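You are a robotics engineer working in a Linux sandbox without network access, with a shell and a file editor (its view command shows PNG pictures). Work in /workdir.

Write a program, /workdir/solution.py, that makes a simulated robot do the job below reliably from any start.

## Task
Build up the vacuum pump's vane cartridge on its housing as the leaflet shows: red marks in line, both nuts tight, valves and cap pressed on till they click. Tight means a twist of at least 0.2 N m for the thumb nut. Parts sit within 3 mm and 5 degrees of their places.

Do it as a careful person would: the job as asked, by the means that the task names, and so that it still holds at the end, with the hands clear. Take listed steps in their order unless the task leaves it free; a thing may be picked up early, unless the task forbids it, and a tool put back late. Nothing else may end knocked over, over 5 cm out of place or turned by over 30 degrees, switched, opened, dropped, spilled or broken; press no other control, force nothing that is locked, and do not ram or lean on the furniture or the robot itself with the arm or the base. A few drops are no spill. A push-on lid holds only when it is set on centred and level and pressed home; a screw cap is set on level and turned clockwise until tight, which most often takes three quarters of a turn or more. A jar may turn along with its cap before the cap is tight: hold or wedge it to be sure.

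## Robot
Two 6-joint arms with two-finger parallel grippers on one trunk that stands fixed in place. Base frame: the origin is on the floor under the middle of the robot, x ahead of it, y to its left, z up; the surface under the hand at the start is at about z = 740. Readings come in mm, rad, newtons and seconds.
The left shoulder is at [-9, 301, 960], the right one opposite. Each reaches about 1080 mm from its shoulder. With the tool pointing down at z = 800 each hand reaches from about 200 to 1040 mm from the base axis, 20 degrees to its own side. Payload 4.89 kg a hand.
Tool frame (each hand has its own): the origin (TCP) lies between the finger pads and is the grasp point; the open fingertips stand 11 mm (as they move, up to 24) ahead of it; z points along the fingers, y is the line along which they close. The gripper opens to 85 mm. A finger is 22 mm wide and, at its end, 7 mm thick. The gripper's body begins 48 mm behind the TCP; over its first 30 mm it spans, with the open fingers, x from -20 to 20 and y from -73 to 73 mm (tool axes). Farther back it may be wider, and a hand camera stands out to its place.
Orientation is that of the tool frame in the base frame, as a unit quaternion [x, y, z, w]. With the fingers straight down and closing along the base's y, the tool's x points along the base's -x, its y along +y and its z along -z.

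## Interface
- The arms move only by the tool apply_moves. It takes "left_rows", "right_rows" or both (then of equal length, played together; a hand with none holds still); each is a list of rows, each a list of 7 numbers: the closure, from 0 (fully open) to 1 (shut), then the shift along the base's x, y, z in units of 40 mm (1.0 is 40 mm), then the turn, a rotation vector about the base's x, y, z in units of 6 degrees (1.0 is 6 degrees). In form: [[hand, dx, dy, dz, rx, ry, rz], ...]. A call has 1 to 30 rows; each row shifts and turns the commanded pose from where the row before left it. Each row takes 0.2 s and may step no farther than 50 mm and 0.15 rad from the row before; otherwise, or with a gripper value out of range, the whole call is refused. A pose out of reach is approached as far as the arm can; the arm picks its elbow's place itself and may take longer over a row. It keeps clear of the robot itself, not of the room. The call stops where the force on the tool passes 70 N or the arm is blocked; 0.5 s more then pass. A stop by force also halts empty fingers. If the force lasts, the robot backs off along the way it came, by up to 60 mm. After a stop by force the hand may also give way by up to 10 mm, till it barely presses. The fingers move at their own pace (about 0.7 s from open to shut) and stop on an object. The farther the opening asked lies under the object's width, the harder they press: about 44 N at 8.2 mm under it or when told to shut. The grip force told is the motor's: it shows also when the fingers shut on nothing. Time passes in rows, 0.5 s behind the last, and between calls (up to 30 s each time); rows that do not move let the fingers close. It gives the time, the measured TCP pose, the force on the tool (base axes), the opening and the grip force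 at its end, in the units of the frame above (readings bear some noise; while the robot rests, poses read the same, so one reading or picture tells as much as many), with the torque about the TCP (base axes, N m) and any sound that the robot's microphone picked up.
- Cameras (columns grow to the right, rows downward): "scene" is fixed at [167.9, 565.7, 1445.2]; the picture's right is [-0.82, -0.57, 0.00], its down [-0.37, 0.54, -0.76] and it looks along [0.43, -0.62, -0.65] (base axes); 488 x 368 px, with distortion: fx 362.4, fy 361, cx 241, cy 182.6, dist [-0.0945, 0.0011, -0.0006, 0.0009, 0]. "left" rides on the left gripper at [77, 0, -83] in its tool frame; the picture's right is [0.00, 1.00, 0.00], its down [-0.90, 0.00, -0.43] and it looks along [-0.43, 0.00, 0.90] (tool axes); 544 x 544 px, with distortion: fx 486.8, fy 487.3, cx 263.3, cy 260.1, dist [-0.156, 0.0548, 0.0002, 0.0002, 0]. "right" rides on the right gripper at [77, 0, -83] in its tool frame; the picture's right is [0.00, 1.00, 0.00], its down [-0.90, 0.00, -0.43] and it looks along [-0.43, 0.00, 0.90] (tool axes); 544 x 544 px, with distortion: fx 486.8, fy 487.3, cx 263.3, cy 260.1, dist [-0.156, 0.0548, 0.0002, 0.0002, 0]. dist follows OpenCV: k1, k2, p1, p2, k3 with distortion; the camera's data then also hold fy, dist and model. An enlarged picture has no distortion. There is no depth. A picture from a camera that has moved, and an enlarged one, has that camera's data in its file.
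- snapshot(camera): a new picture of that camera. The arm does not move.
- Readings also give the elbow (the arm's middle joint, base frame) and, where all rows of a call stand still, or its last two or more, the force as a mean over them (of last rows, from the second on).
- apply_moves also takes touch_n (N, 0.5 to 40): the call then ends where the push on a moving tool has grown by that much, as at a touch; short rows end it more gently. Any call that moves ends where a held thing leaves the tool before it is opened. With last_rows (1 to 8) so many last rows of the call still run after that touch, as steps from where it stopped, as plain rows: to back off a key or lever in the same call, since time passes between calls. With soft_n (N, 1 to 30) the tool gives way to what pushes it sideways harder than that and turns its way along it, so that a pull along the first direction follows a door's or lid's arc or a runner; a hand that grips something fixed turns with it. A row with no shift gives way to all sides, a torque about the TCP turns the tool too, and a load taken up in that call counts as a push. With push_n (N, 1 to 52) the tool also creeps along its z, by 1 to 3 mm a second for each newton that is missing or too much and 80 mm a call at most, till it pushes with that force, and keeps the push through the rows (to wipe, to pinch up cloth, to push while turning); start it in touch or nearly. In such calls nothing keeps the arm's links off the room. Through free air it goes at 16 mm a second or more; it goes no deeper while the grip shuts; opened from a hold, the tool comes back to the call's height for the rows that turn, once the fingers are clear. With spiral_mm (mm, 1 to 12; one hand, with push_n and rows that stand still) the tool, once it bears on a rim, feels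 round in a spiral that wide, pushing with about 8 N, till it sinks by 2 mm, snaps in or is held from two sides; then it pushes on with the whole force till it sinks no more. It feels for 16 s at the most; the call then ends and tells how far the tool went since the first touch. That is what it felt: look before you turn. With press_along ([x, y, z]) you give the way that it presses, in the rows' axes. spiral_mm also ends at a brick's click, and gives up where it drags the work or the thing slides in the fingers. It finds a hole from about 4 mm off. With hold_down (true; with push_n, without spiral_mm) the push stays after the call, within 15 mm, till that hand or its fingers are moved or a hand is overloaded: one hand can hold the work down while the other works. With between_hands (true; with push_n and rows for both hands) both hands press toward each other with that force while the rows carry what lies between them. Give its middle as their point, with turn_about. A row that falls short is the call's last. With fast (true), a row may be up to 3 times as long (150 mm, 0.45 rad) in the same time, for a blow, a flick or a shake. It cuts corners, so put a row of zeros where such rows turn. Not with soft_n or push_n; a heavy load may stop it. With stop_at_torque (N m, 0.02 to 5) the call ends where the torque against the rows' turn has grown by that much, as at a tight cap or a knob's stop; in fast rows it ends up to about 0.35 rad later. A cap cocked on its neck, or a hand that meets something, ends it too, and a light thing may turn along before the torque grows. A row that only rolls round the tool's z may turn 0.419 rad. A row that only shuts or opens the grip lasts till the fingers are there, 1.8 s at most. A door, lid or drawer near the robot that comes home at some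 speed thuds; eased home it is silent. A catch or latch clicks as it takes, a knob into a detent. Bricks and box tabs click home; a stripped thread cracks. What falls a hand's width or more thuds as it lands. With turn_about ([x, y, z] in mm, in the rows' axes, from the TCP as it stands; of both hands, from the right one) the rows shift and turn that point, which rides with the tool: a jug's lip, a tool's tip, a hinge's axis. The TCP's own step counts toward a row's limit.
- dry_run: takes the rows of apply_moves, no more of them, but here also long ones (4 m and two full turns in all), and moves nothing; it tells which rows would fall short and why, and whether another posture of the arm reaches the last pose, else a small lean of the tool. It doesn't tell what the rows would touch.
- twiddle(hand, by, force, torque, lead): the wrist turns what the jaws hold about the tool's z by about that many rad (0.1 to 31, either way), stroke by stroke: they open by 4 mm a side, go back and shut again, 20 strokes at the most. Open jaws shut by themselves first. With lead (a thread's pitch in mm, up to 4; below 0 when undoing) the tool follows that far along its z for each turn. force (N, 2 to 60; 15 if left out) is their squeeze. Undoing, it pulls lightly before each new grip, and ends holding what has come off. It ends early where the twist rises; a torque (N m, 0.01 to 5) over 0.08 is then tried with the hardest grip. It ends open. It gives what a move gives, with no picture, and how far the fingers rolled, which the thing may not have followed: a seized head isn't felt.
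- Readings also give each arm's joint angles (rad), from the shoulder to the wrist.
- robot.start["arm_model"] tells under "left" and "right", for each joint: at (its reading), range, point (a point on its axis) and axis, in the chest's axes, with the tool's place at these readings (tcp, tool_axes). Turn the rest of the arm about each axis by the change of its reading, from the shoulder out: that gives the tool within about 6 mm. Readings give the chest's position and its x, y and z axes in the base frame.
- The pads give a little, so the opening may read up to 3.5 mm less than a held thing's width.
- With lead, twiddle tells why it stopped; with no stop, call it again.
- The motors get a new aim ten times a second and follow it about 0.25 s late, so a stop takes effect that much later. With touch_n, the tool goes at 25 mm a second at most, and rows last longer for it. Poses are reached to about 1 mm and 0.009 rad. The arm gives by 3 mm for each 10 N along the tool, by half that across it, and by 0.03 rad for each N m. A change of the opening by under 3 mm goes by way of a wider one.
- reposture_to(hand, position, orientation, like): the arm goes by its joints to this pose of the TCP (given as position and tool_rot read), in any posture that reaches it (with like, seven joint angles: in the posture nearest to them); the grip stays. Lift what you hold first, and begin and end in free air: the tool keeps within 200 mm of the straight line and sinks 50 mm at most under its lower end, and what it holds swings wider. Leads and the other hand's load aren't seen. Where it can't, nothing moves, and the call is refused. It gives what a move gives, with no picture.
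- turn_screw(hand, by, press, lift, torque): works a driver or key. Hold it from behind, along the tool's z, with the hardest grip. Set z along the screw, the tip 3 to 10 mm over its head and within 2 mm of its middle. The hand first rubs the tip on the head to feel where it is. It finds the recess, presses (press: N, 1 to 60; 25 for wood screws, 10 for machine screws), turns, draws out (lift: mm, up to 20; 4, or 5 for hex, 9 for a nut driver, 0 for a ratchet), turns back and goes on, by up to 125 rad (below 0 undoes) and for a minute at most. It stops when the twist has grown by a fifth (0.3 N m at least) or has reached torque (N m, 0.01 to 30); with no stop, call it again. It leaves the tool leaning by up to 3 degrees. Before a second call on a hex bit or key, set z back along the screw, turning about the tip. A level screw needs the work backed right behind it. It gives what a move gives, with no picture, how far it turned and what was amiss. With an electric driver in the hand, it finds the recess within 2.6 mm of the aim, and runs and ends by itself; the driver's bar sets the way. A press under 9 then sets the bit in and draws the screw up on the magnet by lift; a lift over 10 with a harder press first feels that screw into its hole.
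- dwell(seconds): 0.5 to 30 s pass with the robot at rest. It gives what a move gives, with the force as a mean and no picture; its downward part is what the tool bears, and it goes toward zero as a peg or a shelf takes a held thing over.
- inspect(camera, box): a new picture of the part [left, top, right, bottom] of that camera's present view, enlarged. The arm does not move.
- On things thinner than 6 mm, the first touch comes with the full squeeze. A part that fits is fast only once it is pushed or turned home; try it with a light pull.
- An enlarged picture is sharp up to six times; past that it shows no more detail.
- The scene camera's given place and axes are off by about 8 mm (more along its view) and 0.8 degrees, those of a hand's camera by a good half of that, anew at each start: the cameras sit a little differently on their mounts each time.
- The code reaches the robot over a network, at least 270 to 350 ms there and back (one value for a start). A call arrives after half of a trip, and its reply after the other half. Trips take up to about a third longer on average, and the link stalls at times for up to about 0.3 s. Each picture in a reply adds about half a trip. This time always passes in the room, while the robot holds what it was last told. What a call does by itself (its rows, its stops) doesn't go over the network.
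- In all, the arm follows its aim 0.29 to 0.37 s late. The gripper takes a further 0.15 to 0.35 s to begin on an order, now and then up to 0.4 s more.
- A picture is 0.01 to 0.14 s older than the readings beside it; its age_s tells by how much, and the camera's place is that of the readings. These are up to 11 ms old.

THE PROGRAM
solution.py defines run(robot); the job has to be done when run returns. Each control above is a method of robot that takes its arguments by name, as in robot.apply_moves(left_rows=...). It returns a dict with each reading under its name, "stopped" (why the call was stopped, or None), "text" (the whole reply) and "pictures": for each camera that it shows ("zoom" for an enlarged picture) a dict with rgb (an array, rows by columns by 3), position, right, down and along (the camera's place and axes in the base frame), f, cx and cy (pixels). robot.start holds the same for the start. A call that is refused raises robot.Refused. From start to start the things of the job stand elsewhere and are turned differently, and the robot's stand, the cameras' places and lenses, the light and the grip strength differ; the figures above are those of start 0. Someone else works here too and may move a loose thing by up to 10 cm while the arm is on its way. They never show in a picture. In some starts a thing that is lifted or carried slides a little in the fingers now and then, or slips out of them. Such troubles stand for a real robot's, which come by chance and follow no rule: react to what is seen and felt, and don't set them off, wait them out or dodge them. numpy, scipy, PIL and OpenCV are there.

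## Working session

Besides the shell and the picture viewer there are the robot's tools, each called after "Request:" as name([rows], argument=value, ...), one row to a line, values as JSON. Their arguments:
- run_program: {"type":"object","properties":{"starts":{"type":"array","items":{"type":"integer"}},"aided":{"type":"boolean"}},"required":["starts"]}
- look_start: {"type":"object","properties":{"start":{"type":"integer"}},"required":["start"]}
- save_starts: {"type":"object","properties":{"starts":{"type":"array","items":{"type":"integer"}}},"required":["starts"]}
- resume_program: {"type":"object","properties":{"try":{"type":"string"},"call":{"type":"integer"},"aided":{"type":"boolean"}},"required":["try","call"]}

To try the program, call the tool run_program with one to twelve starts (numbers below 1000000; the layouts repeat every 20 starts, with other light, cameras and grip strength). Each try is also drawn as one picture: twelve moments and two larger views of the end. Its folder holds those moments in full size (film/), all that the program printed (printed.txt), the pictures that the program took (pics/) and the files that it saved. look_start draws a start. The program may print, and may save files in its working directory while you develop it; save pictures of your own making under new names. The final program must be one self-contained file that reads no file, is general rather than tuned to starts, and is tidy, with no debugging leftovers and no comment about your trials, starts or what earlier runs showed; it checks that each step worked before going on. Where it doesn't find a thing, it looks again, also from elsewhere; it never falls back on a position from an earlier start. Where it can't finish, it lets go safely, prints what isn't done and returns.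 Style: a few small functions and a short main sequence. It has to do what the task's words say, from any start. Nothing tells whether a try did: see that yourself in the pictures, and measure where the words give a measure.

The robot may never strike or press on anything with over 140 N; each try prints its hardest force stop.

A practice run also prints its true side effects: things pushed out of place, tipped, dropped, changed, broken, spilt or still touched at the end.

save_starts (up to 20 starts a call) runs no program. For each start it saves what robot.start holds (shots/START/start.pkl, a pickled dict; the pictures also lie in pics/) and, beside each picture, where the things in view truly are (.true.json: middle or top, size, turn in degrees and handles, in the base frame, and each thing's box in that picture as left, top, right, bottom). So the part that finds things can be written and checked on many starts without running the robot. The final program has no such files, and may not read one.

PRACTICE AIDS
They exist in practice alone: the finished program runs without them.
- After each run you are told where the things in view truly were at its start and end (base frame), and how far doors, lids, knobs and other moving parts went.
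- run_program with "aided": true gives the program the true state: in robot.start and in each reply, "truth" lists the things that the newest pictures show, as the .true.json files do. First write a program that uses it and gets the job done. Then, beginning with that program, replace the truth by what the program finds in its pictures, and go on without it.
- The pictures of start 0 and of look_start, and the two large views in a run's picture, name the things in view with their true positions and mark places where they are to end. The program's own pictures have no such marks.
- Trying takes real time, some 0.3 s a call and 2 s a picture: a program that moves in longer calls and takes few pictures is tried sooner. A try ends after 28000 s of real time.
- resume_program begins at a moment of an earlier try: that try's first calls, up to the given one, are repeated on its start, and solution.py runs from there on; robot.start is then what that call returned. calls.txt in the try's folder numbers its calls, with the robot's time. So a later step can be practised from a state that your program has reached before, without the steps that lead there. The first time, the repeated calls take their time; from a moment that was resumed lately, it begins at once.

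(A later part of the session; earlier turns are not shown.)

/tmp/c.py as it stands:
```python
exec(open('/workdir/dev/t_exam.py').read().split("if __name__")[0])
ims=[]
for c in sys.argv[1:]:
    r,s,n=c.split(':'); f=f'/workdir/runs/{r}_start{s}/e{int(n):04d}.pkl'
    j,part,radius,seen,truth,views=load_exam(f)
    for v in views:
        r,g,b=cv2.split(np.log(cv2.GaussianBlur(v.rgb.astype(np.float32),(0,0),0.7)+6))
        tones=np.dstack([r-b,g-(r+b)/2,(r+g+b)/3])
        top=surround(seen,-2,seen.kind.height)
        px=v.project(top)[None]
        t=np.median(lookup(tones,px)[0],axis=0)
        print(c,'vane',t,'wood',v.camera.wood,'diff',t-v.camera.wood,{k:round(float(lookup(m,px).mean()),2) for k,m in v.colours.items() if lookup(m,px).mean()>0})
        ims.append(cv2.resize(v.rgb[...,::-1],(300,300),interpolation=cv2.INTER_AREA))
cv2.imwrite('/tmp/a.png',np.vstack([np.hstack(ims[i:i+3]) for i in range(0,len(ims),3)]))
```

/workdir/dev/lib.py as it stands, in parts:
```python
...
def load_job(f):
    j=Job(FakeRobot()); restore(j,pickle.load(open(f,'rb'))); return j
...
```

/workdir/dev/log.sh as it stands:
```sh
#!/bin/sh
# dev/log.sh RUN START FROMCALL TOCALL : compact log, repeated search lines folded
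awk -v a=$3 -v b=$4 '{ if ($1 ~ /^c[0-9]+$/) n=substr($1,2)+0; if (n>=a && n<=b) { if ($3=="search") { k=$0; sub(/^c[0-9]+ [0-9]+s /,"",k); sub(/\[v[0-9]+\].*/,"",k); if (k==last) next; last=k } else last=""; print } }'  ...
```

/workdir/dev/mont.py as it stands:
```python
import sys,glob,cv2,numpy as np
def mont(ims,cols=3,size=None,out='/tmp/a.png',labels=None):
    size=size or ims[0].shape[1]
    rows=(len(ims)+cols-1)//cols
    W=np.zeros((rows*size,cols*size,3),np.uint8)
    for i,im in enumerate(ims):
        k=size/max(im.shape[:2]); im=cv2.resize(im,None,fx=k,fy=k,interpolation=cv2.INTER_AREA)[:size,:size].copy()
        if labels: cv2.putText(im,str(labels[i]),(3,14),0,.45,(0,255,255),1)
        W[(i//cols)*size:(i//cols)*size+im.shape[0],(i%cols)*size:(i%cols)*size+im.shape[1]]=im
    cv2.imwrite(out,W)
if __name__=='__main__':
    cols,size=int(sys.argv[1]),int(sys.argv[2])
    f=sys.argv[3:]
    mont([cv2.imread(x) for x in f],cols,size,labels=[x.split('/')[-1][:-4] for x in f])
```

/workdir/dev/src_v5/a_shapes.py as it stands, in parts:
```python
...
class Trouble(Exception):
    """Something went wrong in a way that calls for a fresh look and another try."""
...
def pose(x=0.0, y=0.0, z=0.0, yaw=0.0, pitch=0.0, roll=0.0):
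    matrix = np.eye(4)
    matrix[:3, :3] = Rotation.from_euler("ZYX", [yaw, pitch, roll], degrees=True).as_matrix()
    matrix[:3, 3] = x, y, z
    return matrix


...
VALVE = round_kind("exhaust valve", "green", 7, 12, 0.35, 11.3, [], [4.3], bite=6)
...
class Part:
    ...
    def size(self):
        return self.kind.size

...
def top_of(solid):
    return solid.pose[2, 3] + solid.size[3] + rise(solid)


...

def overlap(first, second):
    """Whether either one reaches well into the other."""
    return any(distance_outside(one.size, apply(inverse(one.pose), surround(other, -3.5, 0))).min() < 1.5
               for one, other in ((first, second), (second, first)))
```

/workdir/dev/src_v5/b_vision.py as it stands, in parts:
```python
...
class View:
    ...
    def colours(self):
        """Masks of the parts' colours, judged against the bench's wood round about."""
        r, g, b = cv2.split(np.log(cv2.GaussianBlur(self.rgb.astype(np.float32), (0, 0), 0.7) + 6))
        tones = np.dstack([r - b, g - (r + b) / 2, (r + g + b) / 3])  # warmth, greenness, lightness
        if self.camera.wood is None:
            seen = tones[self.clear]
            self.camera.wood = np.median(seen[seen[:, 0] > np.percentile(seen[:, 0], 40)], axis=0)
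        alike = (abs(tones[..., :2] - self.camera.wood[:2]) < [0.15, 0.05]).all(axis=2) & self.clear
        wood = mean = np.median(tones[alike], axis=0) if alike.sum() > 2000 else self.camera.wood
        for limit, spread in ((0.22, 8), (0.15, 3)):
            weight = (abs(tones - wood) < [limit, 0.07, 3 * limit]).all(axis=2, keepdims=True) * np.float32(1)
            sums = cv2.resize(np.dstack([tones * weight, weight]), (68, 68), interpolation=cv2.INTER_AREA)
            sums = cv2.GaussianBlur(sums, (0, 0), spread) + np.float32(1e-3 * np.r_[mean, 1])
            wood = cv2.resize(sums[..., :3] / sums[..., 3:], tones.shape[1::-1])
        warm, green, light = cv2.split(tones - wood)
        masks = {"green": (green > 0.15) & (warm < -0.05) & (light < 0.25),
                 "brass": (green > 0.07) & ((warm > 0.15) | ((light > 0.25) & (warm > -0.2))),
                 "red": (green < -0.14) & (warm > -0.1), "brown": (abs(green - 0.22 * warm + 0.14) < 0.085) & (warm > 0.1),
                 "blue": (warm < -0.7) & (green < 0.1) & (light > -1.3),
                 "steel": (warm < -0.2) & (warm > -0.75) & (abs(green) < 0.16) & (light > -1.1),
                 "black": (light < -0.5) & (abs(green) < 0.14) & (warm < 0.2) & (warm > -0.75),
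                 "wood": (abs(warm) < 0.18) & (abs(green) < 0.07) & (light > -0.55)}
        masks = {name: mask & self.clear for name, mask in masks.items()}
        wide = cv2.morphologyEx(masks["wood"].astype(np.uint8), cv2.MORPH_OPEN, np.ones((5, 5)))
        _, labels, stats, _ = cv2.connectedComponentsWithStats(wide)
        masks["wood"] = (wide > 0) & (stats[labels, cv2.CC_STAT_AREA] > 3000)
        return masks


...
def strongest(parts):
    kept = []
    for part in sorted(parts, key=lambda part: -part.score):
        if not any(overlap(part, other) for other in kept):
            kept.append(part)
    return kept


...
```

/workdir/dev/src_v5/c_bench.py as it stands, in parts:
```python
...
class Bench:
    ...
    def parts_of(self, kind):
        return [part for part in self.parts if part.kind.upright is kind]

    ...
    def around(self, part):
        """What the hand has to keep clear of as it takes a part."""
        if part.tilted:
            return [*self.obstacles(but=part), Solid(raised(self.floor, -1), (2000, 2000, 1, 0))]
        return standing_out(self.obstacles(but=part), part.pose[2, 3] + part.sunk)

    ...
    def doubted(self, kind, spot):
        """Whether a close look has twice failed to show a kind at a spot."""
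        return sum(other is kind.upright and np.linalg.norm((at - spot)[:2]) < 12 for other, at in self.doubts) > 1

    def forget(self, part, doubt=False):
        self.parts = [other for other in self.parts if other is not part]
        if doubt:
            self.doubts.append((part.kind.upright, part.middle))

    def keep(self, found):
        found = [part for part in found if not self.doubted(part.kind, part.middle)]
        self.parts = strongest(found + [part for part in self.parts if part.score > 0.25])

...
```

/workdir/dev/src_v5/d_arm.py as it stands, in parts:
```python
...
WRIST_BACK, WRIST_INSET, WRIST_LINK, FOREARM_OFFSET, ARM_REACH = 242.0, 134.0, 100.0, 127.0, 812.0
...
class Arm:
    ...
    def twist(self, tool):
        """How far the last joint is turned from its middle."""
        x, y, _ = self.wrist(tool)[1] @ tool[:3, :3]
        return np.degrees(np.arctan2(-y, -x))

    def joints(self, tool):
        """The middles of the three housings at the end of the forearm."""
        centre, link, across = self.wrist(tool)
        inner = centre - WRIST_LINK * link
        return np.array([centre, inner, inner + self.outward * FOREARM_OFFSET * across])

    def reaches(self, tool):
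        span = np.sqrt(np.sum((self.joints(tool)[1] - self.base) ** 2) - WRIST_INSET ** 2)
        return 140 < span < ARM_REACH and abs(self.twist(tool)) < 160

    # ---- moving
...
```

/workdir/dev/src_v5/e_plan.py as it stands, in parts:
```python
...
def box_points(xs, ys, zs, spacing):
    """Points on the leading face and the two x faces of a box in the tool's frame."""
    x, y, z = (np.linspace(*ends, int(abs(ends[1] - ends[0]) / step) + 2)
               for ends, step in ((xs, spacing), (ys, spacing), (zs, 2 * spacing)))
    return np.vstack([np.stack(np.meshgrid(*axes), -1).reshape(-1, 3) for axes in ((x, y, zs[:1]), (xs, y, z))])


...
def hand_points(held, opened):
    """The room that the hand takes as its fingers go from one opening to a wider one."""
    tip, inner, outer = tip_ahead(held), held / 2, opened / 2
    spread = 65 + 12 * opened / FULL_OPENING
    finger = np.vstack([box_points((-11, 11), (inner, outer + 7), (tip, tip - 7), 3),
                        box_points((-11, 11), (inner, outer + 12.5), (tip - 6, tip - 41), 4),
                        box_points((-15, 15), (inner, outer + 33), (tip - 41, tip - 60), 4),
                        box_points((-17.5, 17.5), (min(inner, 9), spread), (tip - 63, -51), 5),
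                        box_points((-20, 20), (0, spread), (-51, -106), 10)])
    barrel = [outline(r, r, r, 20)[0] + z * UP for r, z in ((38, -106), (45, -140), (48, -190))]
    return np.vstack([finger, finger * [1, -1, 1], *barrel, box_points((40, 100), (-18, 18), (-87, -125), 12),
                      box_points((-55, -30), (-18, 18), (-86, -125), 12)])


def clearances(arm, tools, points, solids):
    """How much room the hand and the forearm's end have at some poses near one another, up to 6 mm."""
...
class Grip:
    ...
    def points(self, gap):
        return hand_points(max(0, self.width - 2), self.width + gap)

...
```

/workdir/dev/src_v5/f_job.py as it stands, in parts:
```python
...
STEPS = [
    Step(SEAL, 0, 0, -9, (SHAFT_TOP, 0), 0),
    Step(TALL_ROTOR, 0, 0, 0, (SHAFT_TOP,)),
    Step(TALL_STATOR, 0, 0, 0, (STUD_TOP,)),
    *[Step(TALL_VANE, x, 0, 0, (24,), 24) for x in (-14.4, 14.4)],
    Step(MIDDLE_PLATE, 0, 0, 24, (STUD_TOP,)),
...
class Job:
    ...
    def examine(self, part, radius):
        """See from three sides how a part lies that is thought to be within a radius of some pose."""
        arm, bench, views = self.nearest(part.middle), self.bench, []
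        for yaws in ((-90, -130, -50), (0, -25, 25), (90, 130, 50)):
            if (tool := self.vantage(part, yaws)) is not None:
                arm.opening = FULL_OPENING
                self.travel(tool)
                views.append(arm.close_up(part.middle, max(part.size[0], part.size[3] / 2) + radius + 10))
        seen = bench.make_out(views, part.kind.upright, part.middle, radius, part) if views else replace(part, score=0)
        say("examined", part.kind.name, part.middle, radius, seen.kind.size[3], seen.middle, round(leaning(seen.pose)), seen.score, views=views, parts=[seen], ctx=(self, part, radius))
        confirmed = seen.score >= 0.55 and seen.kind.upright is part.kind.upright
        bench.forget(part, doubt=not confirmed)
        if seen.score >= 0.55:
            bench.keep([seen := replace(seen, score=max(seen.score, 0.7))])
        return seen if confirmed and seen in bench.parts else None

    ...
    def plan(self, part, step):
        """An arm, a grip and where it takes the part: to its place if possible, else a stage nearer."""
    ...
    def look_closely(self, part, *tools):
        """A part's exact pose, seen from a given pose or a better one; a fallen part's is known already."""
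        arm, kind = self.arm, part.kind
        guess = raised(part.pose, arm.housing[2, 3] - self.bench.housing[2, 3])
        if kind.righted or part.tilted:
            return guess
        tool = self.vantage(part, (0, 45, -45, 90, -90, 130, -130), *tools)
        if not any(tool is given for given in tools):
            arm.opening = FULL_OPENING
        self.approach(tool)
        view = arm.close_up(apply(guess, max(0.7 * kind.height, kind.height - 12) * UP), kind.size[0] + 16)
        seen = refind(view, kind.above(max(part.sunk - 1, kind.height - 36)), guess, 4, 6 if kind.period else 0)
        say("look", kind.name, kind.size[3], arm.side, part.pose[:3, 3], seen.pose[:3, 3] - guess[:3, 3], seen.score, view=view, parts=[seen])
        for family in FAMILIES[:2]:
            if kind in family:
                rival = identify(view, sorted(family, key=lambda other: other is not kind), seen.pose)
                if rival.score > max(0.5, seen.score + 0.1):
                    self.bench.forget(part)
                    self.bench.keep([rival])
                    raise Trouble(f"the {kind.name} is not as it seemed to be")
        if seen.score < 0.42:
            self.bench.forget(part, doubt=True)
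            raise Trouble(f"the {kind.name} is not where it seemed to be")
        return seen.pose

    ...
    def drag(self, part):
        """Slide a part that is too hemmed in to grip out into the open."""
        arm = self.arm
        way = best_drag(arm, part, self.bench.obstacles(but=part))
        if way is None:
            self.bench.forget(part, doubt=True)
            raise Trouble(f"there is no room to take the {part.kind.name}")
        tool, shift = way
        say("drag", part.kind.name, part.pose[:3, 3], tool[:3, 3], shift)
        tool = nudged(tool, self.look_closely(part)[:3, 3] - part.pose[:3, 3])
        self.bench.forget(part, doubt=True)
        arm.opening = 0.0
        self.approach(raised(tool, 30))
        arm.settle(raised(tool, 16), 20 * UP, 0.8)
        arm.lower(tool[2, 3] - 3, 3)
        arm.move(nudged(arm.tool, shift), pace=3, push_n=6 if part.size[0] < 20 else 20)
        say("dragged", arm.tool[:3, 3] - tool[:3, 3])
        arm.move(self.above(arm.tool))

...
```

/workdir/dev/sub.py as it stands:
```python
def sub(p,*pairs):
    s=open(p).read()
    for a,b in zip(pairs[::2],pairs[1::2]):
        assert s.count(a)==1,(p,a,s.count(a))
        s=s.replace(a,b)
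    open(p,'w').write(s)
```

View /tmp/a.png

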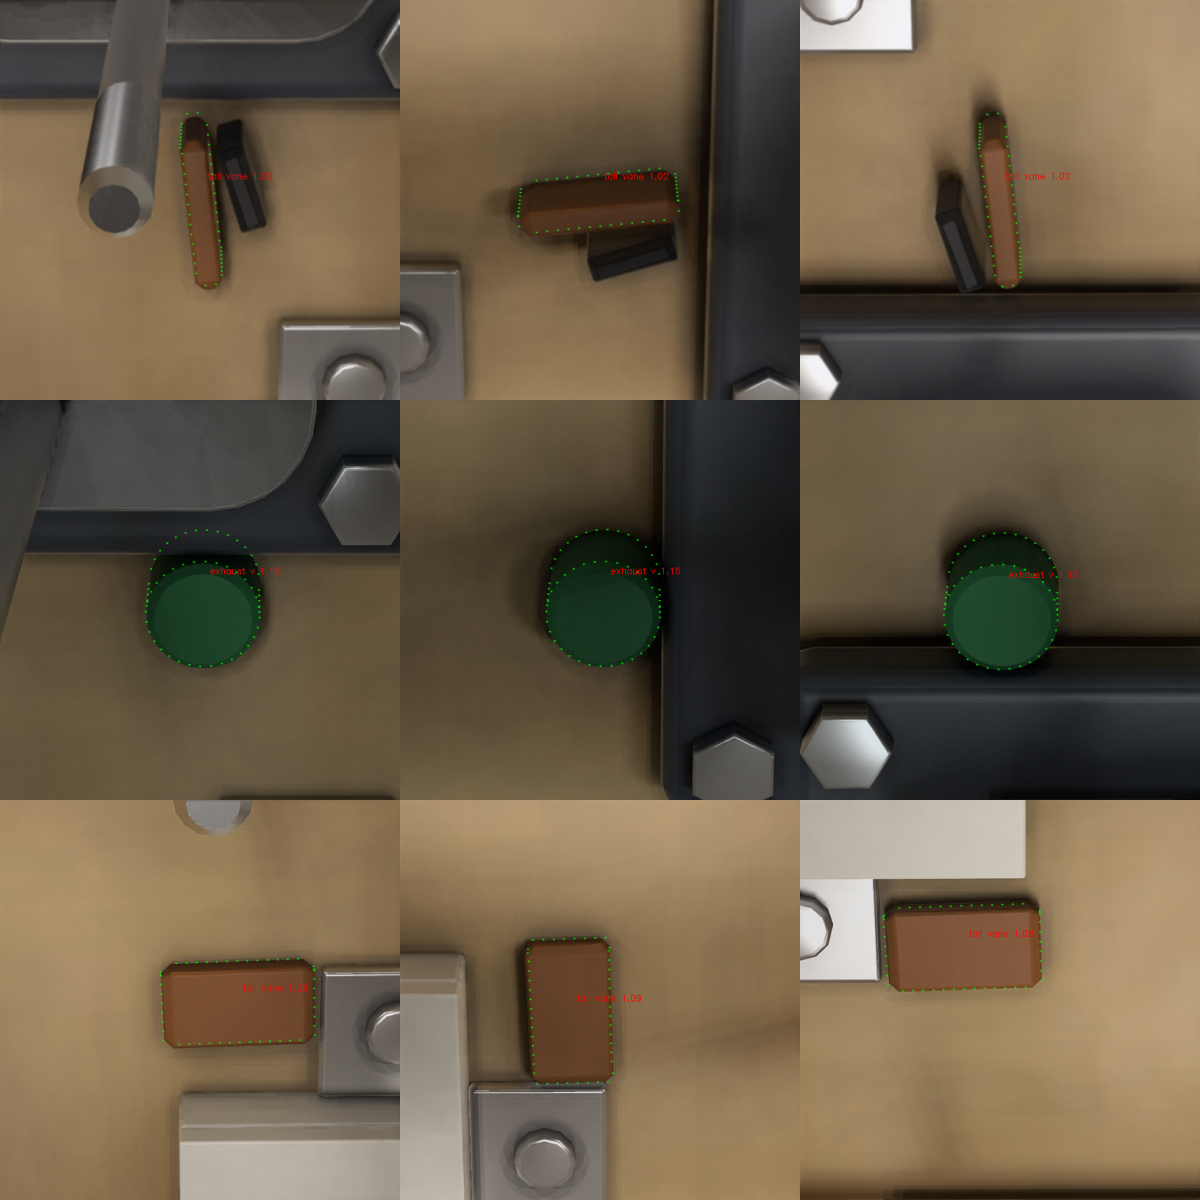

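```bash
cd /workdir; export OMP_NUM_THREADS=1 OPENBLAS_NUM_THREADS=1; dev/log.sh 017 139 121 140 260; sed -n 122,132p runs/017_start139/calls.txt;  grep "housing\|parts" runs/017_start139/printed.txt | head -3 | cut -c1-900; cat dev/lib.py; cat > /tmp/p.py <<'E'
exec(open('/workdir/dev/lib.py').read())
j=load_job('/workdir/runs/017_start139/state_0121.pkl')
b=j.bench
part=[p for p in b.parts_of(VALVE) if p.pose[0,3]>700][0]
arm,grip,goal=j.plan(part,STEPS[18])
print(grip.pose, grip.opened, grip.tool(part.pose), arm.twist(grip.tool(part.pose)))
tool=grip.tool(part.pose)
for s in b.around(part):
    c=clearances(arm,[tool],grip.points(grip.opened-grip.width),[s])[0]
    if c<6: print(s.pose[:3,3],s.size,c)
print(arm.joints(tool))
E
python3 /tmp/p.py
```

```text
c121 329s == step 0 shaft seal 
c121 329s == TEST exhaust valve 
c123 338s plan (7, 7, 7, 12) [ 732.65 -182.08 739.39] -0.00 right plain direct 
c125 348s look exhaust valve 12 right [ 732.65 -182.08 739.39] [0.02 0.76 0. ] 0.96 [v7]
the fingers met something beside the exhaust valve
c138 374s postures [(103, 0.95, 0), (22, 0.51, 21), (76, 0.61, 0)] 
c138 374s colour [0.92, 1.0, 1.0] 1.00 
c138 374s examined exhaust valve [ 732.65 -182.08 745.39] 8 12 [ 732.52 -181.74 745.39] 0 1.15 [e138] T:[([595.0, -179.0, 746.0], 0), ([733.0, -182.0, 746.0], 0)]
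c138 374s plan (7, 7, 7, 12) [ 732.52 -181.74 739.39] 91.61 right None None 
there is no room to take the exhaust valve
122 338.4 s apply_moves
123 338.8 s snapshot
124 348.2 s apply_moves
125 348.5 s inspect
126 350.0 s apply_moves
127 351.2 s apply_moves
128 352.5 s apply_moves
129 353.7 s apply_moves
130 355.2 s apply_moves
131 356.8 s apply_moves
132 358.7 s apply_moves
c27 45s right housing [ 716.1  -109.52  779.39] -90.02 0.73 
c48 83s left housing [ 716.09 -109.64  779.46] -89.85 0.73 
c48 83s parts [('dowel pin', 763, -273, 1.0), ('dowel pin', 763, -345, 1.0), ('exhaust valve', 732, -182, 0.95), ('short rotor', 683, 111, 0.93), ('bearing cap', 626, -440, 0.91), ('middle plate', 718, 268, 0.9), ('tall vane', 727, -255, 0.9), ('tall vane', 727, -291, 0.9), ('end cover', 614, -72, 0.89), ('short stator', 583, 36, 0.87), ('tall stator', 448, 90, 0.87), ('tall rotor', 682, 23, 0.85), ('shaft seal', 622, -273, 0.83), ('exhaust valve', 593, -178, 0.79), ('spacer collar', 563, -299, 0.73), ('thumb nut', 809, -99, 0.73), ('short vane', 617, -325, 0.7), ('short vane', 756, -465, 0.69), ('thumb nut', 446, -336, 0.67), ('spacer collar', 444, -236, 0.66), ('short vane', 863, -336, 0.65)] 
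import glob,pickle,json,sys,time
sys.path.insert(0,'/workdir/dev')
from mont import mont
for _f in sorted(glob.glob('/workdir/src/*.py'))+['/workdir/dev/debug.py']: exec(compile(open(_f).read(),_f,'exec'))
def say(*a,**k): pass
def draw(view,parts,label=True):
    im=view.rgb[...,::-1].copy()
    for p in parts:
        e=moved(p.kind.edges,p.pose); e=e[showing(e,view.pose[:3,3])]
        for u in view.project(e[:,0]):
            if abs(u).max()<3000: cv2.circle(im,(int(u[0]*8),int(u[1]*8)),4,(0,255,0),-1,cv2.LINE_AA,3)
        u=view.project(p.pose[:3,3])
        if label and abs(u).max()<3000: cv2.putText(im,f'{p.kind.name[:9]} {p.score:.2f}',(int(u[0])+8,int(u[1])-8),0,.4,(0,0,255),1)
    return im
def survey_log(d):
    L=pickle.load(open(d+'/log.pkl','rb')); C={'left':Camera(),'right':Camera()}
    for p in L: p['v']=C[p['h']].view(p,p['tool'][0])
    T={(t['name'],*t['centre']):t for p in L if p.get('truth') for t in p['truth']}
    return L,C,list(T.values())
def calibrated_log(d,close=False):
    L,C,T=survey_log(d); c=pickle.load(open('/workdir/dev/cal.pkl','rb'))[d]
    for h in C: C[h].error,C[h].scale=c[h][:2]
    if close: return [p['v'] for p in L if p['tag']!='survey']
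    return [p['v'] for p in L if p['tag']=='survey'],T,c['H']
KINDS={k.name:k for k in _KINDS if not k.righted}
def loadv(f):
    label,pic,err,scale,off,wood,parts=pickle.load(open(f,'rb'))[:7]
    c=Camera(); c.error,c.scale,c.offset,c.wood=err,scale,off,wood
    return label,View(pic,c),[Part(KINDS[n] if isinstance(n,str) else _KINDS[n],p,s) for n,p,s in parts]
class FakeRobot:
    class Refused(Exception): pass
    def __init__(s,k=0): s.start=pickle.load(open(f'/workdir/shots/{k}/start.pkl','rb'))
def load_job(f):
    j=Job(FakeRobot()); restore(j,pickle.load(open(f,'rb'))); return j
def loadpic(f):
    p=json.load(open(f[:-4]+'.json')); p['rgb']=cv2.imread(f)[...,::-1].copy(); return p
def replay_views(d):
    fs=[f for f in sorted(glob.glob(d+'/pics/*.png')) if not f.split('/')[-1].startswith('000')][:23]
    C=[Camera(),Camera()]
    return [View(loadpic(f),C[i>=13]) for i,f in enumerate(fs)]
def truth_of(k):
    import os
    T={}
    for f in glob.glob(f'/workdir/shots/{k%20}/pics/*.true.json'):
        j=json.load(open(f))
        for t in (j if isinstance(j,list) else j.get('things',[])): T[(t['name'],*t['centre'])]=t
    return list(T.values())
[[-0.  -1.  -0.  -7. ]
 [-1.   0.  -0.  -0. ]
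 [ 0.   0.  -1.  30.2]
 [ 0.   0.   0.   1. ]] 27.0 [[  -0.     -1.      0.    732.65]
 [  -1.      0.      0.   -189.08]
 [  -0.      0.     -1.    769.59]
 [   0.      0.      0.      1.  ]] 81.91308877771783
[ 716.09 -146.52  779.39] (3, 3, 3, 87.2) 1.358931649461904
[ 716.1  -109.52  739.39] (64, 44, 3, 12.0) 4.542204905623876
[[ 732.65 -189.08 1011.59]
 [ 633.64 -203.15 1011.59]
 [ 651.51 -328.88 1011.59]]
```

```bash
cd /workdir; dev/log.sh 017 123 416 582 200 | grep -v "postures\|colour" | head -24; echo; dev/log.sh 017 120 322 510 220 | grep -v "postures\|colour" | head -30
```

```text
c416 870s == step 0 shaft seal 
c416 870s == TEST shaft seal 
c418 872s plan (11, 11, 11, 8) [ 801.49 -173.67 740.07] -0.00 right plain direct 
c419 875s FELL SHORT [477.2 110.1 868.3] [ 801.49 -173.67 793.07] 
c421 878s FELL SHORT [477.2 110.1 868.3] [ 801.49 -173.67 793.07] 
the right arm does not reach far enough
c431 888s examined shaft seal [ 801.49 -173.67 744.07] 8 8 [ 807.45 -175.55 743.07] 0 -0.00 [e431] T:[([802.0, -173.0, 744.0], 0)]
the shaft seal is no longer there
c436 898s search shaft seal [] [] [v60] T:[([802.0, -173.0, 744.0], 0)]
c581 1116s RESULT shaft seal MISSING 246 [([802.0, -173.0, 744.0], 0)] 

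c322 863s == step 0 shaft seal 
c322 863s == TEST spacer collar 
c324 868s plan (8, 8, 8, 10) [ 507.93 -437.61 739.47] -0.00 right plain direct 
c326 873s look spacer collar 10 right [ 507.93 -437.61 739.47] [0.75 0.04 0. ] 0.76 [v30]
c329 878s gripped 16.10 room 6.00 grip [ 0. -0. 26.18] 0 29.00 slip [0.06 0.83 0.74] 
c330 881s ! apply_moves [('heard', 'thud')] 
c330 881s DROPPED spacer collar 5 [ 512. -367.2 908.2] 
c334 886s search spacer collar [((8, 8, 8, 10), ([ 575., -249., 739.]), 0.58)] [[572.0, -255.0, 744.0], [505.0, -389.0, 744.0]] [v31] T:[([575.0, -249.0, 745.0], 0), ([508.0, -437.0, 745.0], 0)]
c342 902s examined spacer collar [ 572.66 -254.96 744.47] 12.00 10 [ 574.78 -248.93 744.47] 0 1.14 [e342] T:[([575.0, -249.0, 745.0], 0), ([508.0, -437.0, 745.0], 0)]
c344 911s search spacer collar [((8, 8, 8, 10), ([ 575., -249., 739.]), 0.97)] [[472.0, -230.0, 744.0], [505.0, -389.0, 744.0]] [v32] T:[([575.0, -249.0, 745.0], 0), ([508.0, -437.0, 745.0], 0)]
c352 928s examined spacer collar [ 472.23 -228.24 744.47] 12.00 16 [ 476.93 -223.46 747.47] 0 0.00 [e352] T:[([575.0, -249.0, 745.0], 0), ([508.0, -437.0, 745.0], 0)]
c354 935s search spacer collar [((8, 8, 8, 10), ([ 575., -249., 739.]), 0.83)] [[509.0, -392.0, 744.0], [476.0, -228.0, 744.0]] [v33] T:[([575.0, -249.0, 745.0], 0), ([508.0, -437.0, 745.0], 0)]
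c362 954s examined spacer collar [ 506. -385.91 744.47] 12.00 10 [ 512.23 -381.39 756.47] 0 0.93 [e362] T:[([575.0, -249.0, 745.0], 0), ([508.0, -437.0, 745.0], 0)]
c368 976s examined spacer collar [ 512.23 -381.39 756.47] 8 16 [ 514.93 -381.8 747.47] 0 0.00 [e368] T:[([575.0, -249.0, 745.0], 0), ([508.0, -437.0, 745.0], 0)]
the spacer collar is no longer there
c372 988s search spacer collar [((8, 8, 8, 10), ([ 575., -249., 739.]), 0.83)] [[505.0, -389.0, 744.0], [473.0, -230.0, 744.0]] [v34] T:[([575.0, -249.0, 745.0], 0), ([508.0, -437.0, 745.0], 0)]
c380 1005s examined spacer collar [ 472.23 -228.17 744.47] 12.00 16 [ 476.87 -223.61 747.47] 0 0.00 [e380] T:[([575.0, -249.0, 745.0], 0), ([508.0, -437.0, 745.0], 0)]
c382 1014s search spacer collar [((8, 8, 8, 10), ([ 575., -249., 739.]), 0.7)] [[505.0, -390.0, 744.0]] [v35] T:[([575.0, -249.0, 745.0], 0), ([508.0, -437.0, 745.0], 0)]
c385 1021s search spacer collar [((8, 8, 8, 10), ([ 575., -249., 739.]), 0.66)] [[510.0, -392.0, 744.0], [544.0, -400.0, 744.0]] [v36] T:[([575.0, -249.0, 745.0], 0), ([508.0, -437.0, 745.0], 0)]
c393 1039s examined spacer collar [ 506.53 -386.8 744.47] 12.00 10 [ 512.32 -381.15 756.47] 0 0.97 [e393] T:[([575.0, -249.0, 745.0], 0), ([508.0, -437.0, 745.0], 0)]
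c399 1060s examined spacer collar [ 512.32 -381.15 756.47] 8 16 [ 514.9 -381.79 747.47] 0 0.00 [e399] T:[([575.0, -249.0, 745.0], 0), ([508.0, -437.0, 745.0], 0)]
the spacer collar is no longer there
c403 1072s search spacer collar [((8, 8, 8, 10), ([ 575., -249., 739.]), 0.66)] [] [v37] T:[([575.0, -249.0, 745.0], 0), ([508.0, -437.0, 745.0], 0)]
c405 1076s search spacer collar [((8, 8, 8, 10), ([ 575., -249., 739.]), 0.6)] [] [v38] T:[([575.0, -249.0, 745.0], 0), ([508.0, -437.0, 745.0], 0)]
c407 1081s search spacer collar [((8, 8, 8, 10), ([ 575., -249., 739.]), 0.68)] [[542.0, -399.0, 744.0]] [v39] T:[([575.0, -249.0, 745.0], 0), ([508.0, -437.0, 745.0], 0)]
c410 1089s search spacer collar [((8, 8, 8, 10), ([ 575., -249., 739.]), 0.68)] [] [v40] T:[([575.0, -249.0, 745.0], 0), ([508.0, -437.0, 745.0], 0)]
c415 1100s search spacer collar [((8, 8, 8, 10), ([ 575., -249., 739.]), 0.68)] [v43] T:[([575.0, -249.0, 745.0], 0), ([508.0, -437.0, 745.0], 0)]
c417 1108s search spacer collar [((8, 8, 8, 10), ([ 575., -249., 739.]), 0.68)] [[569.0, -19.0, 744.0]] [v44] T:[([575.0, -249.0, 745.0], 0), ([508.0, -437.0, 745.0], 0)]
c419 1108s search spacer collar [((8, 8, 8, 10), ([ 575., -249., 739.]), 0.68)] [v45] T:[([575.0, -249.0, 745.0], 0), ([508.0, -437.0, 745.0], 0)]
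c421 1118s search spacer collar [((8, 8, 8, 10), ([ 575., -249., 739.]), 0.68)] [[628.0, -103.0, 744.0]] [v46] T:[([575.0, -249.0, 745.0], 0), ([508.0, -437.0, 745.0], 0)]
```

```bash
cd /workdir; for d in runs/017_*; do awk -v d=${d##*start} '/ plan /{p=($0 ~ / turn /)?"turn":"plain"; k=$4" "$5" "$6" "$7} / gripped /{g=$0; if(p=="turn"){getline n; sub(/^c[0-9]+ [0-9]+s /,"",g); print d, k, g, "=>", substr(n,1,70)}}' $d/printed.txt; done | sed 's/  */ /g' | cut -c1-200; grep -h "70 N\|force" runs/017_start131/printed.txt | head; cat dev/t_explan.py dev/t_plan2.py
```

```text
120 (11.8, 6.25, 0.5, 3.9) gripped 12.70 room 6.00 grip [ 4.38 0. 30.56] 42 25.50 slip [ 0.36 -0.86 -0.26] => c117 291s lowered 0.98 
120 (7.8, 6.25, 0.5, 3.9) gripped 12.90 room 5.29 grip [-8.2 0. 28.72] 55 25.50 slip [-0.63 0.52 -0.16] => c230 610s lowered 0.40 
120 (11.8, 6.25, 0.5, 3.9) gripped 13.20 room 6.00 grip [ 4.38 0. 30.56] 42 25.50 slip [ 0.61 -0.45 -0.79] => c290 778s lowered 1.13 
121 (11.8, 6.25, 0.5, 3.9) gripped 12.70 room 3.24 grip [-5.51 0. 30.97] 49 25.50 slip [ 0.12 -0.73 0.16] => c83 220s lowered 0.61 
121 (7.8, 6.25, 0.5, 3.9) gripped 12.90 room 6.00 grip [-8.2 0. 28.72] 55 25.50 slip [ 0.35 -0.47 0.28] => c238 673s ! apply_moves stopped in row 30 (right hand): the held thi
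121 (42.0, 2.5, 0.5, 5.0) gripped 4.60 room 6.00 grip [-17.54 0. 50.15] 42 18.00 slip [-1.08 0.06 -1.89] => c399 1130s could go in directly 
123 (7.8, 6.25, 0.5, 3.9) gripped 12.60 room 6.00 grip [-9.4 0. 27.7] 61 25.50 slip [-0.69 2.01 -2.14] => c255 628s FELL SHORT [476.7 111.1 859.4] [ 577.9 -111.74 913.03] 
125 (12.15, 12.15, 12.15, 12) gripped 24.50 room 6.00 grip [-11.52 0. 25.29] 55 37.30 slip [0.57 0.11 0.41] => c76 187s lowered 1.27 
125 (6.0, 12.15, 0.5, 24.3) gripped 23.50 room 6.00 grip [ 1.44 -0. 32.1 ] 35 37.30 slip [-0.77 1.03 -0.3 ] => c94 244s lowered -0.35 
125 (12.15, 12.15, 12.15, 12) gripped 23.80 room 6.00 grip [-11.52 0. 25.29] 55 37.30 slip [ 0.75 -0.3 0.09] => c110 298s lowered -0.32 
125 (6.0, 12.15, 0.5, 24.3) gripped 23.60 room 6.00 grip [ 1.44 -0. 32.1 ] 35 37.30 slip [1.05 1.26 0.88] => c126 349s lowered -0.84 
125 (7.8, 6.25, 0.5, 3.9) gripped 12.60 room 3.60 grip [-8.2 0. 28.72] 55 25.50 slip [-0.84 0.5 -0.74] => c200 570s lowered 0.17 
125 (11.8, 6.25, 0.5, 3.9) gripped 12.90 room 6.00 grip [ 4.38 0. 30.56] 42 25.50 slip [0.34 0.23 0.15] => c249 715s lowered 0.76 
126 (42.0, 2.5, 0.5, 5.0) gripped 4.70 room 6.00 grip [-17.54 0. 50.15] 42 18.00 slip [ 0.38 -0.76 -0.3 ] => c472 1188s could go in directly 
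128 (7, 7, 7, 12) gripped 14.00 room 6.00 grip [-11.65 0. 25.51] 61 27.00 slip [ 0.06 -0.79 0.48] => c79 188s lowered 0.87 
128 (6.0, 7, 0.5, 14) gripped 14.20 room 6.00 grip [-10.12 0. 27.04] 49 27.00 slip [-0.07 0.69 -0.35] => c96 242s lowered -1.02 
128 (11.8, 6.25, 0.5, 3.9) gripped 12.80 room 6.00 grip [ 4.38 0. 30.56] 42 25.50 slip [-0.56 -0.5 -0.42] => c155 422s lowered 0.63 
128 (7.9, 17.7, 0.5, 35.4) gripped 35.70 room 6.00 grip [ 5.53 0. 35.24] 42 48.40 slip [-0.22 0.7 -0.17] => c223 622s lowered -0.27 
128 (7.8, 6.25, 0.5, 3.9) gripped 12.90 room 1.85 grip [-9.4 0. 27.7] 61 25.50 slip [0.74 0.94 0.01] => c262 736s lowered -0.39 
131 (11.8, 1.95, 0.5, 12.5) gripped 4.10 room 6.00 grip [-5.73 0. 30.37] 42 16.90 slip [-0.32 0.2 0.23] => c105 281s lowered 0.12 
131 (42.0, 2.5, 0.5, 5.0) gripped 4.60 room 5.11 grip [20.78 0. 46.67] 35 18.00 slip [ 0.63 -0.09 0.32] => c229 668s could go in directly 
131 (6.0, 12.15, 0.5, 24.3) gripped 23.70 room 6.00 grip [ 4.98 0. 30.97] 42 37.30 slip [ 0.24 -0.52 -0.26] => c349 979s lowered -0.52 
131 (11.8, 6.25, 0.5, 3.9) gripped 12.90 room 6.00 grip [ 4.38 0. 30.56] 42 25.50 slip [-0.57 -0.82 0.04] => c406 1136s ! apply_moves stopped in row 13 (right hand): the held th
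134 (11.8, 6.25, 0.5, 3.9) gripped 12.80 room 6.00 grip [ 4.38 0. 30.56] 42 25.50 slip [-0.09 -0.59 0.06] => c362 872s DROPPED tall vane 3 [ 661.9 -315.7 918.6] 
136 (11.8, 6.25, 0.5, 3.9) gripped 12.60 room 6.00 grip [-4.38 0. 30.56] 42 25.50 slip [-0.31 -0.03 -0.9 ] => c85 211s lowered 0.16 
136 (7.8, 6.25, 0.5, 3.9) gripped 12.90 room 5.79 grip [-8.2 0. 28.72] 55 25.50 slip [ 0.18 -0.29 -0.49] => c139 387s lowered -0.61 
136 (7.8, 6.25, 0.5, 3.9) gripped 2.90 room 6.00 grip [-8.2 0. 28.72] 55 25.50 slip [1.01 0.02 0.42] => the fingers missed the short vane
136 (7.8, 6.25, 0.5, 3.9) gripped 12.70 room 6.00 grip [-9.4 0. 27.7] 61 25.50 slip [0.81 0.02 0.23] => c201 586s lowered 0.47 
137 (11.8, 1.95, 0.5, 12.5) gripped 7.60 room 4.66 grip [ 3.49 0. 30.73] 35 16.90 slip [ 0.29 0.25 -0.03] => the fingers missed the tall vane
137 (11.8, 1.95, 0.5, 12.5) gripped 7.70 room 3.26 grip [ 3.49 0. 30.73] 35 16.90 slip [-0.52 0.29 0.22] => the fingers missed the tall vane
137 (42.0, 2.5, 0.5, 5.0) gripped 4.90 room 3.96 grip [10.44 0. 55.19] 55 18.00 slip [-0.15 0.65 -0.27] => c251 642s could go in directly 
137 (12.15, 12.15, 12.15, 12) gripped 23.70 room 6.00 grip [-11.52 0. 25.29] 55 37.30 slip [-0.19 0.22 -0.05] => c361 938s lowered -0.89 
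137 (6.0, 12.15, 0.5, 24.3) gripped 23.70 room 6.00 grip [ 1.44 -0. 32.1 ] 35 37.30 slip [0.49 0.74 0.21] => c380 998s lowered 0.06 
138 (6.0, 7, 0.5, 14) gripped 13.80 room 2.32 grip [-10.12 0. 27.04] 49 19.00 slip [-0.17 -0.23 -0.23] => c165 451s ! apply_moves stopped in row 11 (right hand): the held thi
138 (11.8, 6.25, 0.5, 3.9) gripped 12.70 room 6.00 grip [ 4.38 0. 30.56] 42 25.50 slip [-0.02 0.4 -0.51] => c322 908s lowered 0.34 
138 (11.8, 6.25, 0.5, 3.9) gripped 12.80 room 6.00 grip [ 4.38 0. 30.56] 42 25.50 slip [-0.33 0.77 0.02] => c365 1032s lowered 0.45 
139 (7.8, 6.25, 0.5, 3.9) gripped 12.60 room 6.00 grip [-9.4 0. 27.7] 61 25.50 slip [-0.23 -0.19 0.31] => c89 237s lowered 1.08 
139 (7, 7, 7, 12) gripped 14.00 room 6.00 grip [-11.65 0. 25.51] 61 27.00 slip [0.16 0.17 0.79] => c353 964s ! apply_moves stopped in row 28 (right hand): the held thi
139 (5.0, 8, 0.5, 16) gripped 15.00 room 1.87 grip [ 7.96 0. 28.54] 42 29.00 slip [-0.11 0.32 0.65] => c413 1114s lowered -0.33 
c188 513s   ! apply_moves stopped in row 6 (right hand): the force on the tool passed its limit at 70 N (the readings are from after the [] 
c209 594s   ! apply_moves stopped in row 14 (right hand): the force on the tool passed its limit at 70 N (the readings are from after th [] 
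import sys,os
src=open('/workdir/dev/t_exam.py').read().split("if __name__")[0]; exec(src)
for f in sorted(glob.glob('/workdir/runs/'+sys.argv[1]+'/e*.pkl')):
    if len(sys.argv)>2 and not _re.search(sys.argv[2],f): continue
    j,part,radius,seen,truth,views=load_exam(f); b=j.bench; c='/tmp/seen_'+f.split('runs/')[1].replace('/','_')
    if os.path.exists(c): seen=_unpack(pickle.load(open(c,'rb')))
    else:
        seen=b.make_out(views,part.kind.upright,part.middle,radius,part)
        if seen.score<0.55 and seen.kind.upright is DOWEL: seen=max([b.make_out(views,DOWEL,p.middle,29) for p in b.empty_sleeves()]+[seen],key=lambda p:p.score)
        pickle.dump(_pack(seen),open(c,'wb'))
    ts=near_truth(truth,seen.middle); t=ts[0] if ts else None
    head=f"{f.split('/')[-2][-2:]} {f[-8:-4]} {part.kind.name[:10]:10} {seen.score:.2f} h{seen.kind.height:4.1f} lean{leaning(seen.pose):3.0f} {seen.middle.round()} e{np.linalg.norm(seen.middle-t['centre']) if t and t['name']==seen.kind.name else -1:.1f}"
    if seen.score<0.55: print(head); continue
    b.forget(part); b.keep([seen]); 
    step=[s for s in STEPS if s.kind is seen.kind.upright][0]
    t0=time.time(); arm,grip,goal=j.plan(seen,step)
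    if grip and goal is step and not grip.turned and not seen.tilted and '-a' not in sys.argv: continue
    if grip: what=f"{'turn' if grip.turned else 'plain'} lean{leaning(grip.pose):.0f} gap{grip.opened-grip.width:.0f} {'direct' if goal is step else 'aside'}"
    else:
        way=best_drag(arm,seen,b.obstacles(but=seen)); what='DRAG '+str(way[1].round()) if way else 'NONE'
    print(head,arm.side,what,f'{time.time()-t0:.0f}s',flush=True)
exec(open('/workdir/dev/lib.py').read())
import multiprocessing as mp
def one(d):
    j=load_job(sorted(glob.glob(d+'/state_*.pkl'))[0]); b=j.bench; H=b.housing
    if not hasattr(b,'bumps'): b.bumps=[]
    b.doubts=[]
    if int(d.split('start')[1])%20==18:
        b.parts=[p for p in b.parts if not(p.kind is SHORT_VANE and (p.pose[0,3]>850 or apart(p.pose,H)<50))]+[Part(SHORT_VANE,pose(682.3,-118.9,b.z+12,117.9),0.7)]
    s=d[5:]+f' L{int(d.split("start")[1])%20}: '; t0=time.time()
    for st in STEPS:
        if b.parts_of(st.kind):
            p=max(b.parts_of(st.kind),key=lambda p:p.score)
            a,g,goal=j.plan(p,st); b.parts.remove(p)
            if not g: s+=f'DRAG {st.kind.name} {best_drag(a,p,b.obstacles(p)) is not None}; '
            else:
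                t=g.tool(p.pose)
                room=clearances(a,[t],g.points(g.opened-g.width),standing_out(b.obstacles(p),p.pose[2,3]+p.sunk))[0]; room2=best_setting(a,g,goal,j.seat(a,goal),b.obstacles())[0]
                if goal is not st or room<1.8 or room2<.5: s+=f"{st.kind.name} {a.side[0]} {'' if goal is st else 'VIA'} x{g.pose[0,3]:.0f} l{leaning(g.pose):.0f} w{g.width:.1f} {room:.1f}/{room2:.1f}; "
        b.add(Part(st.kind,H@pose(st.x,st.y,st.z)))
    return s+f' t={time.time()-t0:.0f}'
D={}
for d in sorted(glob.glob('runs/01[3-6]_*')): D[int(d.split('start')[1])%20]=d
with mp.Pool(2) as P:
    for s in P.imap(one,[D[k] for k in sorted(D) if len(sys.argv)<2 or str(k) in sys.argv]): print(s,flush=True)
```

```bash
cd /workdir; dev/log.sh 017 131 158 240 220 | grep -v "postures\|colour\| search " | head -40
```

```text
c158 419s == step 0 shaft seal 
c158 419s == TEST dowel pin 
c160 422s plan (2.5, 2.5, 2.5, 84.0) [ 763.42 -274.2 752.3 ] -90.14 right plain direct 
c162 426s look dowel pin 84.00 right [ 763.42 -274.2 752.3 ] [1.14 0.36 0. ] 0.61 [v11]
c165 432s gripped 5.10 room 6.00 grip [ 0. -0. 99.05] 0 18.00 slip [-0.19 -0.49 -0.15] 
c166 434s ! apply_moves [('heard', 'thud')] 
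c166 434s DROPPED dowel pin 4 [ 736.7 -195.9 980.2] 
c178 456s examined dowel pin [ 708.16 -199.27 744.9 ] 29.00 5.00 [ 710.75 -199.85 742.4 ] 0 0.97 [e178] T:[([711.0, -200.0, 742.0], 90), ([764.0, -346.0, 794.0], 0)]
c184 484s examined dowel pin [ 710.75 -199.85 742.4 ] 8 5.00 [ 710.72 -199.77 742.4 ] 0 0.95 [e184] T:[([711.0, -200.0, 742.0], 90), ([764.0, -346.0, 794.0], 0)]
c184 484s plan (42.0, 2.5, 0.5, 5.0) [ 710.72 -199.77 739.9 ] -15.03 right None None 
c184 484s drag dowel pin [ 710.72 -199.77 739.9 ] [ 710.72 -199.77 768.82] [-44.71 5.09 0. ] 
c188 513s ! apply_moves stopped in row 6 (right hand): the force on the tool passed its limit at 70 N (the readings are from after the [] 
c188 513s dragged [-6.72 0.57 -0.02] 
c198 533s examined dowel pin [ 702.32 -198.29 744.9 ] 29.00 5.00 [ 705.05 -199.01 742.4 ] 0 0.97 [e198] T:[([705.0, -199.0, 742.0], 90), ([764.0, -346.0, 794.0], 0)]
c204 561s examined dowel pin [ 705.05 -199.01 742.4 ] 8 5.00 [ 705. -198.97 742.4 ] 0 1.00 [e204] T:[([705.0, -199.0, 742.0], 90), ([764.0, -346.0, 794.0], 0)]
c204 561s plan (42.0, 2.5, 0.5, 5.0) [ 705. -198.97 739.9 ] -14.97 right None None 
c204 561s drag dowel pin [ 705. -198.97 739.9 ] [ 705. -198.97 768.82] [-44.71 5.09 0. ] 
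c209 594s ! apply_moves stopped in row 14 (right hand): the force on the tool passed its limit at 70 N (the readings are from after th [] 
c209 594s dragged [-29.5 3.27 -0.12] 
c219 616s examined dowel pin [ 676.23 -194.54 744.9 ] 29.00 5.00 [ 682.09 -195.98 742.4 ] 0 1.01 [e219] T:[([682.0, -196.0, 742.0], 90), ([764.0, -346.0, 794.0], 0)]
c225 643s examined dowel pin [ 682.09 -195.98 742.4 ] 8 5.00 [ 681.96 -196.16 742.4 ] 0 0.98 [e225] T:[([682.0, -196.0, 742.0], 90), ([764.0, -346.0, 794.0], 0)]
c225 643s plan (42.0, 2.5, 0.5, 5.0) [ 681.96 -196.16 739.9 ] -15.00 right turn direct 
c229 668s gripped 4.60 room 5.11 grip [20.78 0. 46.67] 35 18.00 slip [ 0.63 -0.09 0.32] 
c229 668s could go in directly 
c231 674s in hand 4.60 [ 1.38 0.36 -1.94] [-0.31 1.8 0.05] 0.66 [v16]
c232 680s off by [-0.36 -0.03 0.91] [-0.18 -0.02 -0.16] 
c233 684s lowered -0.50 
c237 691s plan (2.5, 2.5, 2.5, 84.0) [ 763.42 -274.2 752.3 ] -0.08 right plain direct 
c239 694s look dowel pin 84.00 right [ 763.42 -274.2 752.3 ] [-0.63 1.17 0. ] 0.53 [v17]
c239 694s RESULT dowel pin OK 275 [([763.0, -273.0, 794.0], 178), ([764.0, -346.0, 794.0], 0)] 
c240 696s == step 0 shaft seal 
c240 696s == TEST thumb nut 
```

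```bash
cd /workdir; export OMP_NUM_THREADS=1 OPENBLAS_NUM_THREADS=1; cat > /tmp/e.py <<'E'
exec(open('dev/sub.py').read())
sub('src/b_vision.py',
"""            weight = (abs(tones - wood) < [limit, 0.07, 3 * limit]).all(axis=2, keepdims=True) * np.float32(1)
""","""            alike = (abs(tones - wood) < [limit, 0.07, 3 * limit]).all(axis=2)
            weight = cv2.erode(np.float32(alike), np.ones((7, 7)))[..., None]
""",
"""        if not any(overlap(part, other) for other in kept):
""","""        if not any(overlap(part, other) and not stacked(part, other) for other in kept):
""")
sub('src/a_shapes.py',
"""def overlap(first, second):""",
'''def stacked(first, second):
    """Whether either one is high enough to rest on the other."""
    return max(first.pose[2, 3], second.pose[2, 3]) > min(top_of(first), top_of(second)) - 2


def overlap(first, second):''')
sub('src/e_plan.py',
"box_points((-20, 20), (0, spread), (-51, -106), 10)","box_points((-20, 20), (0, spread), (-51, -106), 5)",
"box_points((40, 100), (-18, 18), (-87, -125), 12)","box_points((40, 100), (-18, 18), (-87, -125), 5)",
"box_points((-55, -30), (-18, 18), (-86, -125), 12)","box_points((-55, -30), (-18, 18), (-86, -125), 5)")
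sub('src/d_arm.py',
"""        span = np.sqrt(np.sum((self.joints(tool)[1] - self.base) ** 2) - WRIST_INSET ** 2)
        return 140 < span < ARM_REACH and abs(self.twist(tool)) < 160
""",'''        """Whether the arm gets to a pose, with its wrist clear of the other hand at its rest."""
        joints = self.joints(tool)
        span = np.sqrt(np.sum((joints[1] - self.base) ** 2) - WRIST_INSET ** 2)
        room = np.linalg.norm(joints[:, :2] - self.rest[:2, 3] * [1, -1], axis=1).min()
        return 140 < span < ARM_REACH and abs(self.twist(tool)) < 160 and room > 210
''')
sub('src/c_bench.py',
"""    def keep(self, found):
        found = [part for part in found if not self.doubted(part.kind, part.middle)]
""","""    def keep(self, found, certain=False):
        found = [part for part in found if certain or not self.doubted(part.kind, part.middle)]
""")
sub('src/f_job.py',
"bench.keep([seen := replace(seen, score=max(seen.score, 0.7))])","bench.keep([seen := replace(seen, score=max(seen.score, 0.7))], certain=seen.score > 0.7)",
"""            self.bench.forget(part, doubt=True)
            raise Trouble(f"the {kind.name} is not where it seemed to be")""",
"""            self.examine(part, 16)
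            raise Trouble(f"the {kind.name} is not where it seemed to be")""",
"push_n=6 if part.size[0] < 20 else 20","push_n=6 if part.size[1] < 20 else 20")
E
python3 /tmp/e.py; python3 /tmp/c.py 017:128:318 017:131:395 017:125:428 017:134:89 | cut -c1-150; time python3 dev/t_plan2.py
```

```text
017:128:318 vane [ 0.75 -0.    4.43] wood [0.43 0.06 4.8 ] diff [ 0.32 -0.06 -0.37] {'brown': 1.0}
017:128:318 vane [ 0.73 -0.    4.4 ] wood [0.43 0.06 4.8 ] diff [ 0.3  -0.06 -0.39] {'brown': 1.0}
017:128:318 vane [ 0.62 -0.03  4.59] wood [0.43 0.06 4.8 ] diff [ 0.18 -0.09 -0.21] {'brown': 1.0}
017:131:395 vane [0.86 0.   4.17] wood [0.56 0.06 4.73] diff [ 0.3  -0.06 -0.56] {'brown': 1.0}
017:131:395 vane [0.87 0.   3.97] wood [0.56 0.06 4.73] diff [ 0.31 -0.06 -0.75] {'brown': 1.0}
017:131:395 vane [ 0.73 -0.02  4.42] wood [0.56 0.06 4.73] diff [ 0.18 -0.09 -0.31] {'brown': 1.0}
017:125:428 vane [ 0.81 -0.    4.47] wood [0.47 0.06 4.76] diff [ 0.34 -0.06 -0.29] {'brown': 1.0}
017:125:428 vane [ 0.81 -0.    4.37] wood [0.47 0.06 4.76] diff [ 0.33 -0.06 -0.39] {'brown': 1.0}
017:125:428 vane [ 0.67 -0.02  4.67] wood [0.47 0.06 4.76] diff [ 0.2  -0.08 -0.08] {'brown': 1.0}
017:134:89 vane [0.73 0.02 4.49] wood [0.43 0.09 4.8 ] diff [ 0.29 -0.06 -0.31] {'wood': 1.0}
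017:134:89 vane [0.73 0.03 4.21] wood [0.43 0.09 4.8 ] diff [ 0.29 -0.06 -0.59] {'brown': 1.0}
017:134:89 vane [0.62 0.01 4.62] wood [0.43 0.09 4.8 ] diff [ 0.19 -0.08 -0.17] {'brown': 1.0}
016_start100 L0: short vane r VIA x-6 l0 w12.5 6.0/6.0;  t=18
016_start101 L1: short vane r  x-7 l0 w3.9 1.7/1.7;  t=32
016_start102 L2: short vane r  x-7 l0 w3.9 1.5/1.7;  t=16
016_start103 L3:  t=32
016_start104 L4: tall stator l VIA x-24 l0 w58.0 6.0/6.0; middle plate r VIA x-36 l0 w58.0 6.0/6.0; short vane r VIA x-9 l0 w12.5 5.6/6.0; spacer collar r VIA x1 l12 w16.0 6.0/6.0; thumb nut r VIA x-8 l12 w24.9 5.2/6.0;  t=31
015_start65 L5: short vane r VIA x1 l12 w3.9 6.0/6.0;  t=14
014_start46 L6: short vane r VIA x0 l0 w12.5 4.3/6.0;  t=19
016_start107 L7: thumb nut r VIA x1 l12 w24.9 6.0/6.0;  t=32
015_start68 L8: thumb nut r VIA x1 l12 w24.9 6.0/6.0; bearing cap r  x0 l0 w24.3 1.3/2.5;  t=32
016_start109 L9: short vane r VIA x-6 l12 w3.9 5.1/6.0;  t=31
016_start110 L10: spacer collar l  x2 l0 w16.0 1.5/3.4; exhaust valve r VIA x1 l12 w14.0 5.9/6.0;  t=34
015_start71 L11: short vane r VIA x0 l0 w12.5 6.0/6.0;  t=13
016_start112 L12: short vane r VIA x-6 l0 w12.5 6.0/6.0;  t=17
016_start113 L13: short vane r VIA x-7 l12 w12.5 4.7/6.0; exhaust valve r VIA x1 l12 w14.0 6.0/6.0;  t=16
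016_start115 L15: short vane r VIA x-9 l0 w12.5 4.5/6.0; exhaust valve r  x5 l0 w14.0 3.2/0.3;  t=34
015_start76 L16:  t=10
015_start77 L17: DRAG middle plate True; short vane r VIA x-7 l12 w3.9 5.2/6.0; thumb nut r VIA x1 l12 w24.9 6.0/6.0;  t=19
016_start118 L18: short vane r VIA x-7 l12 w12.4 2.4/6.0;  t=39
014_start59 L19: short vane r VIA x7 l12 w12.5 2.1/6.0; exhaust valve r VIA x4 l22 w14.0 4.8/3.1;  t=46
real	4m9.014s
user	7m19.104s
sys	0m16.412s
```

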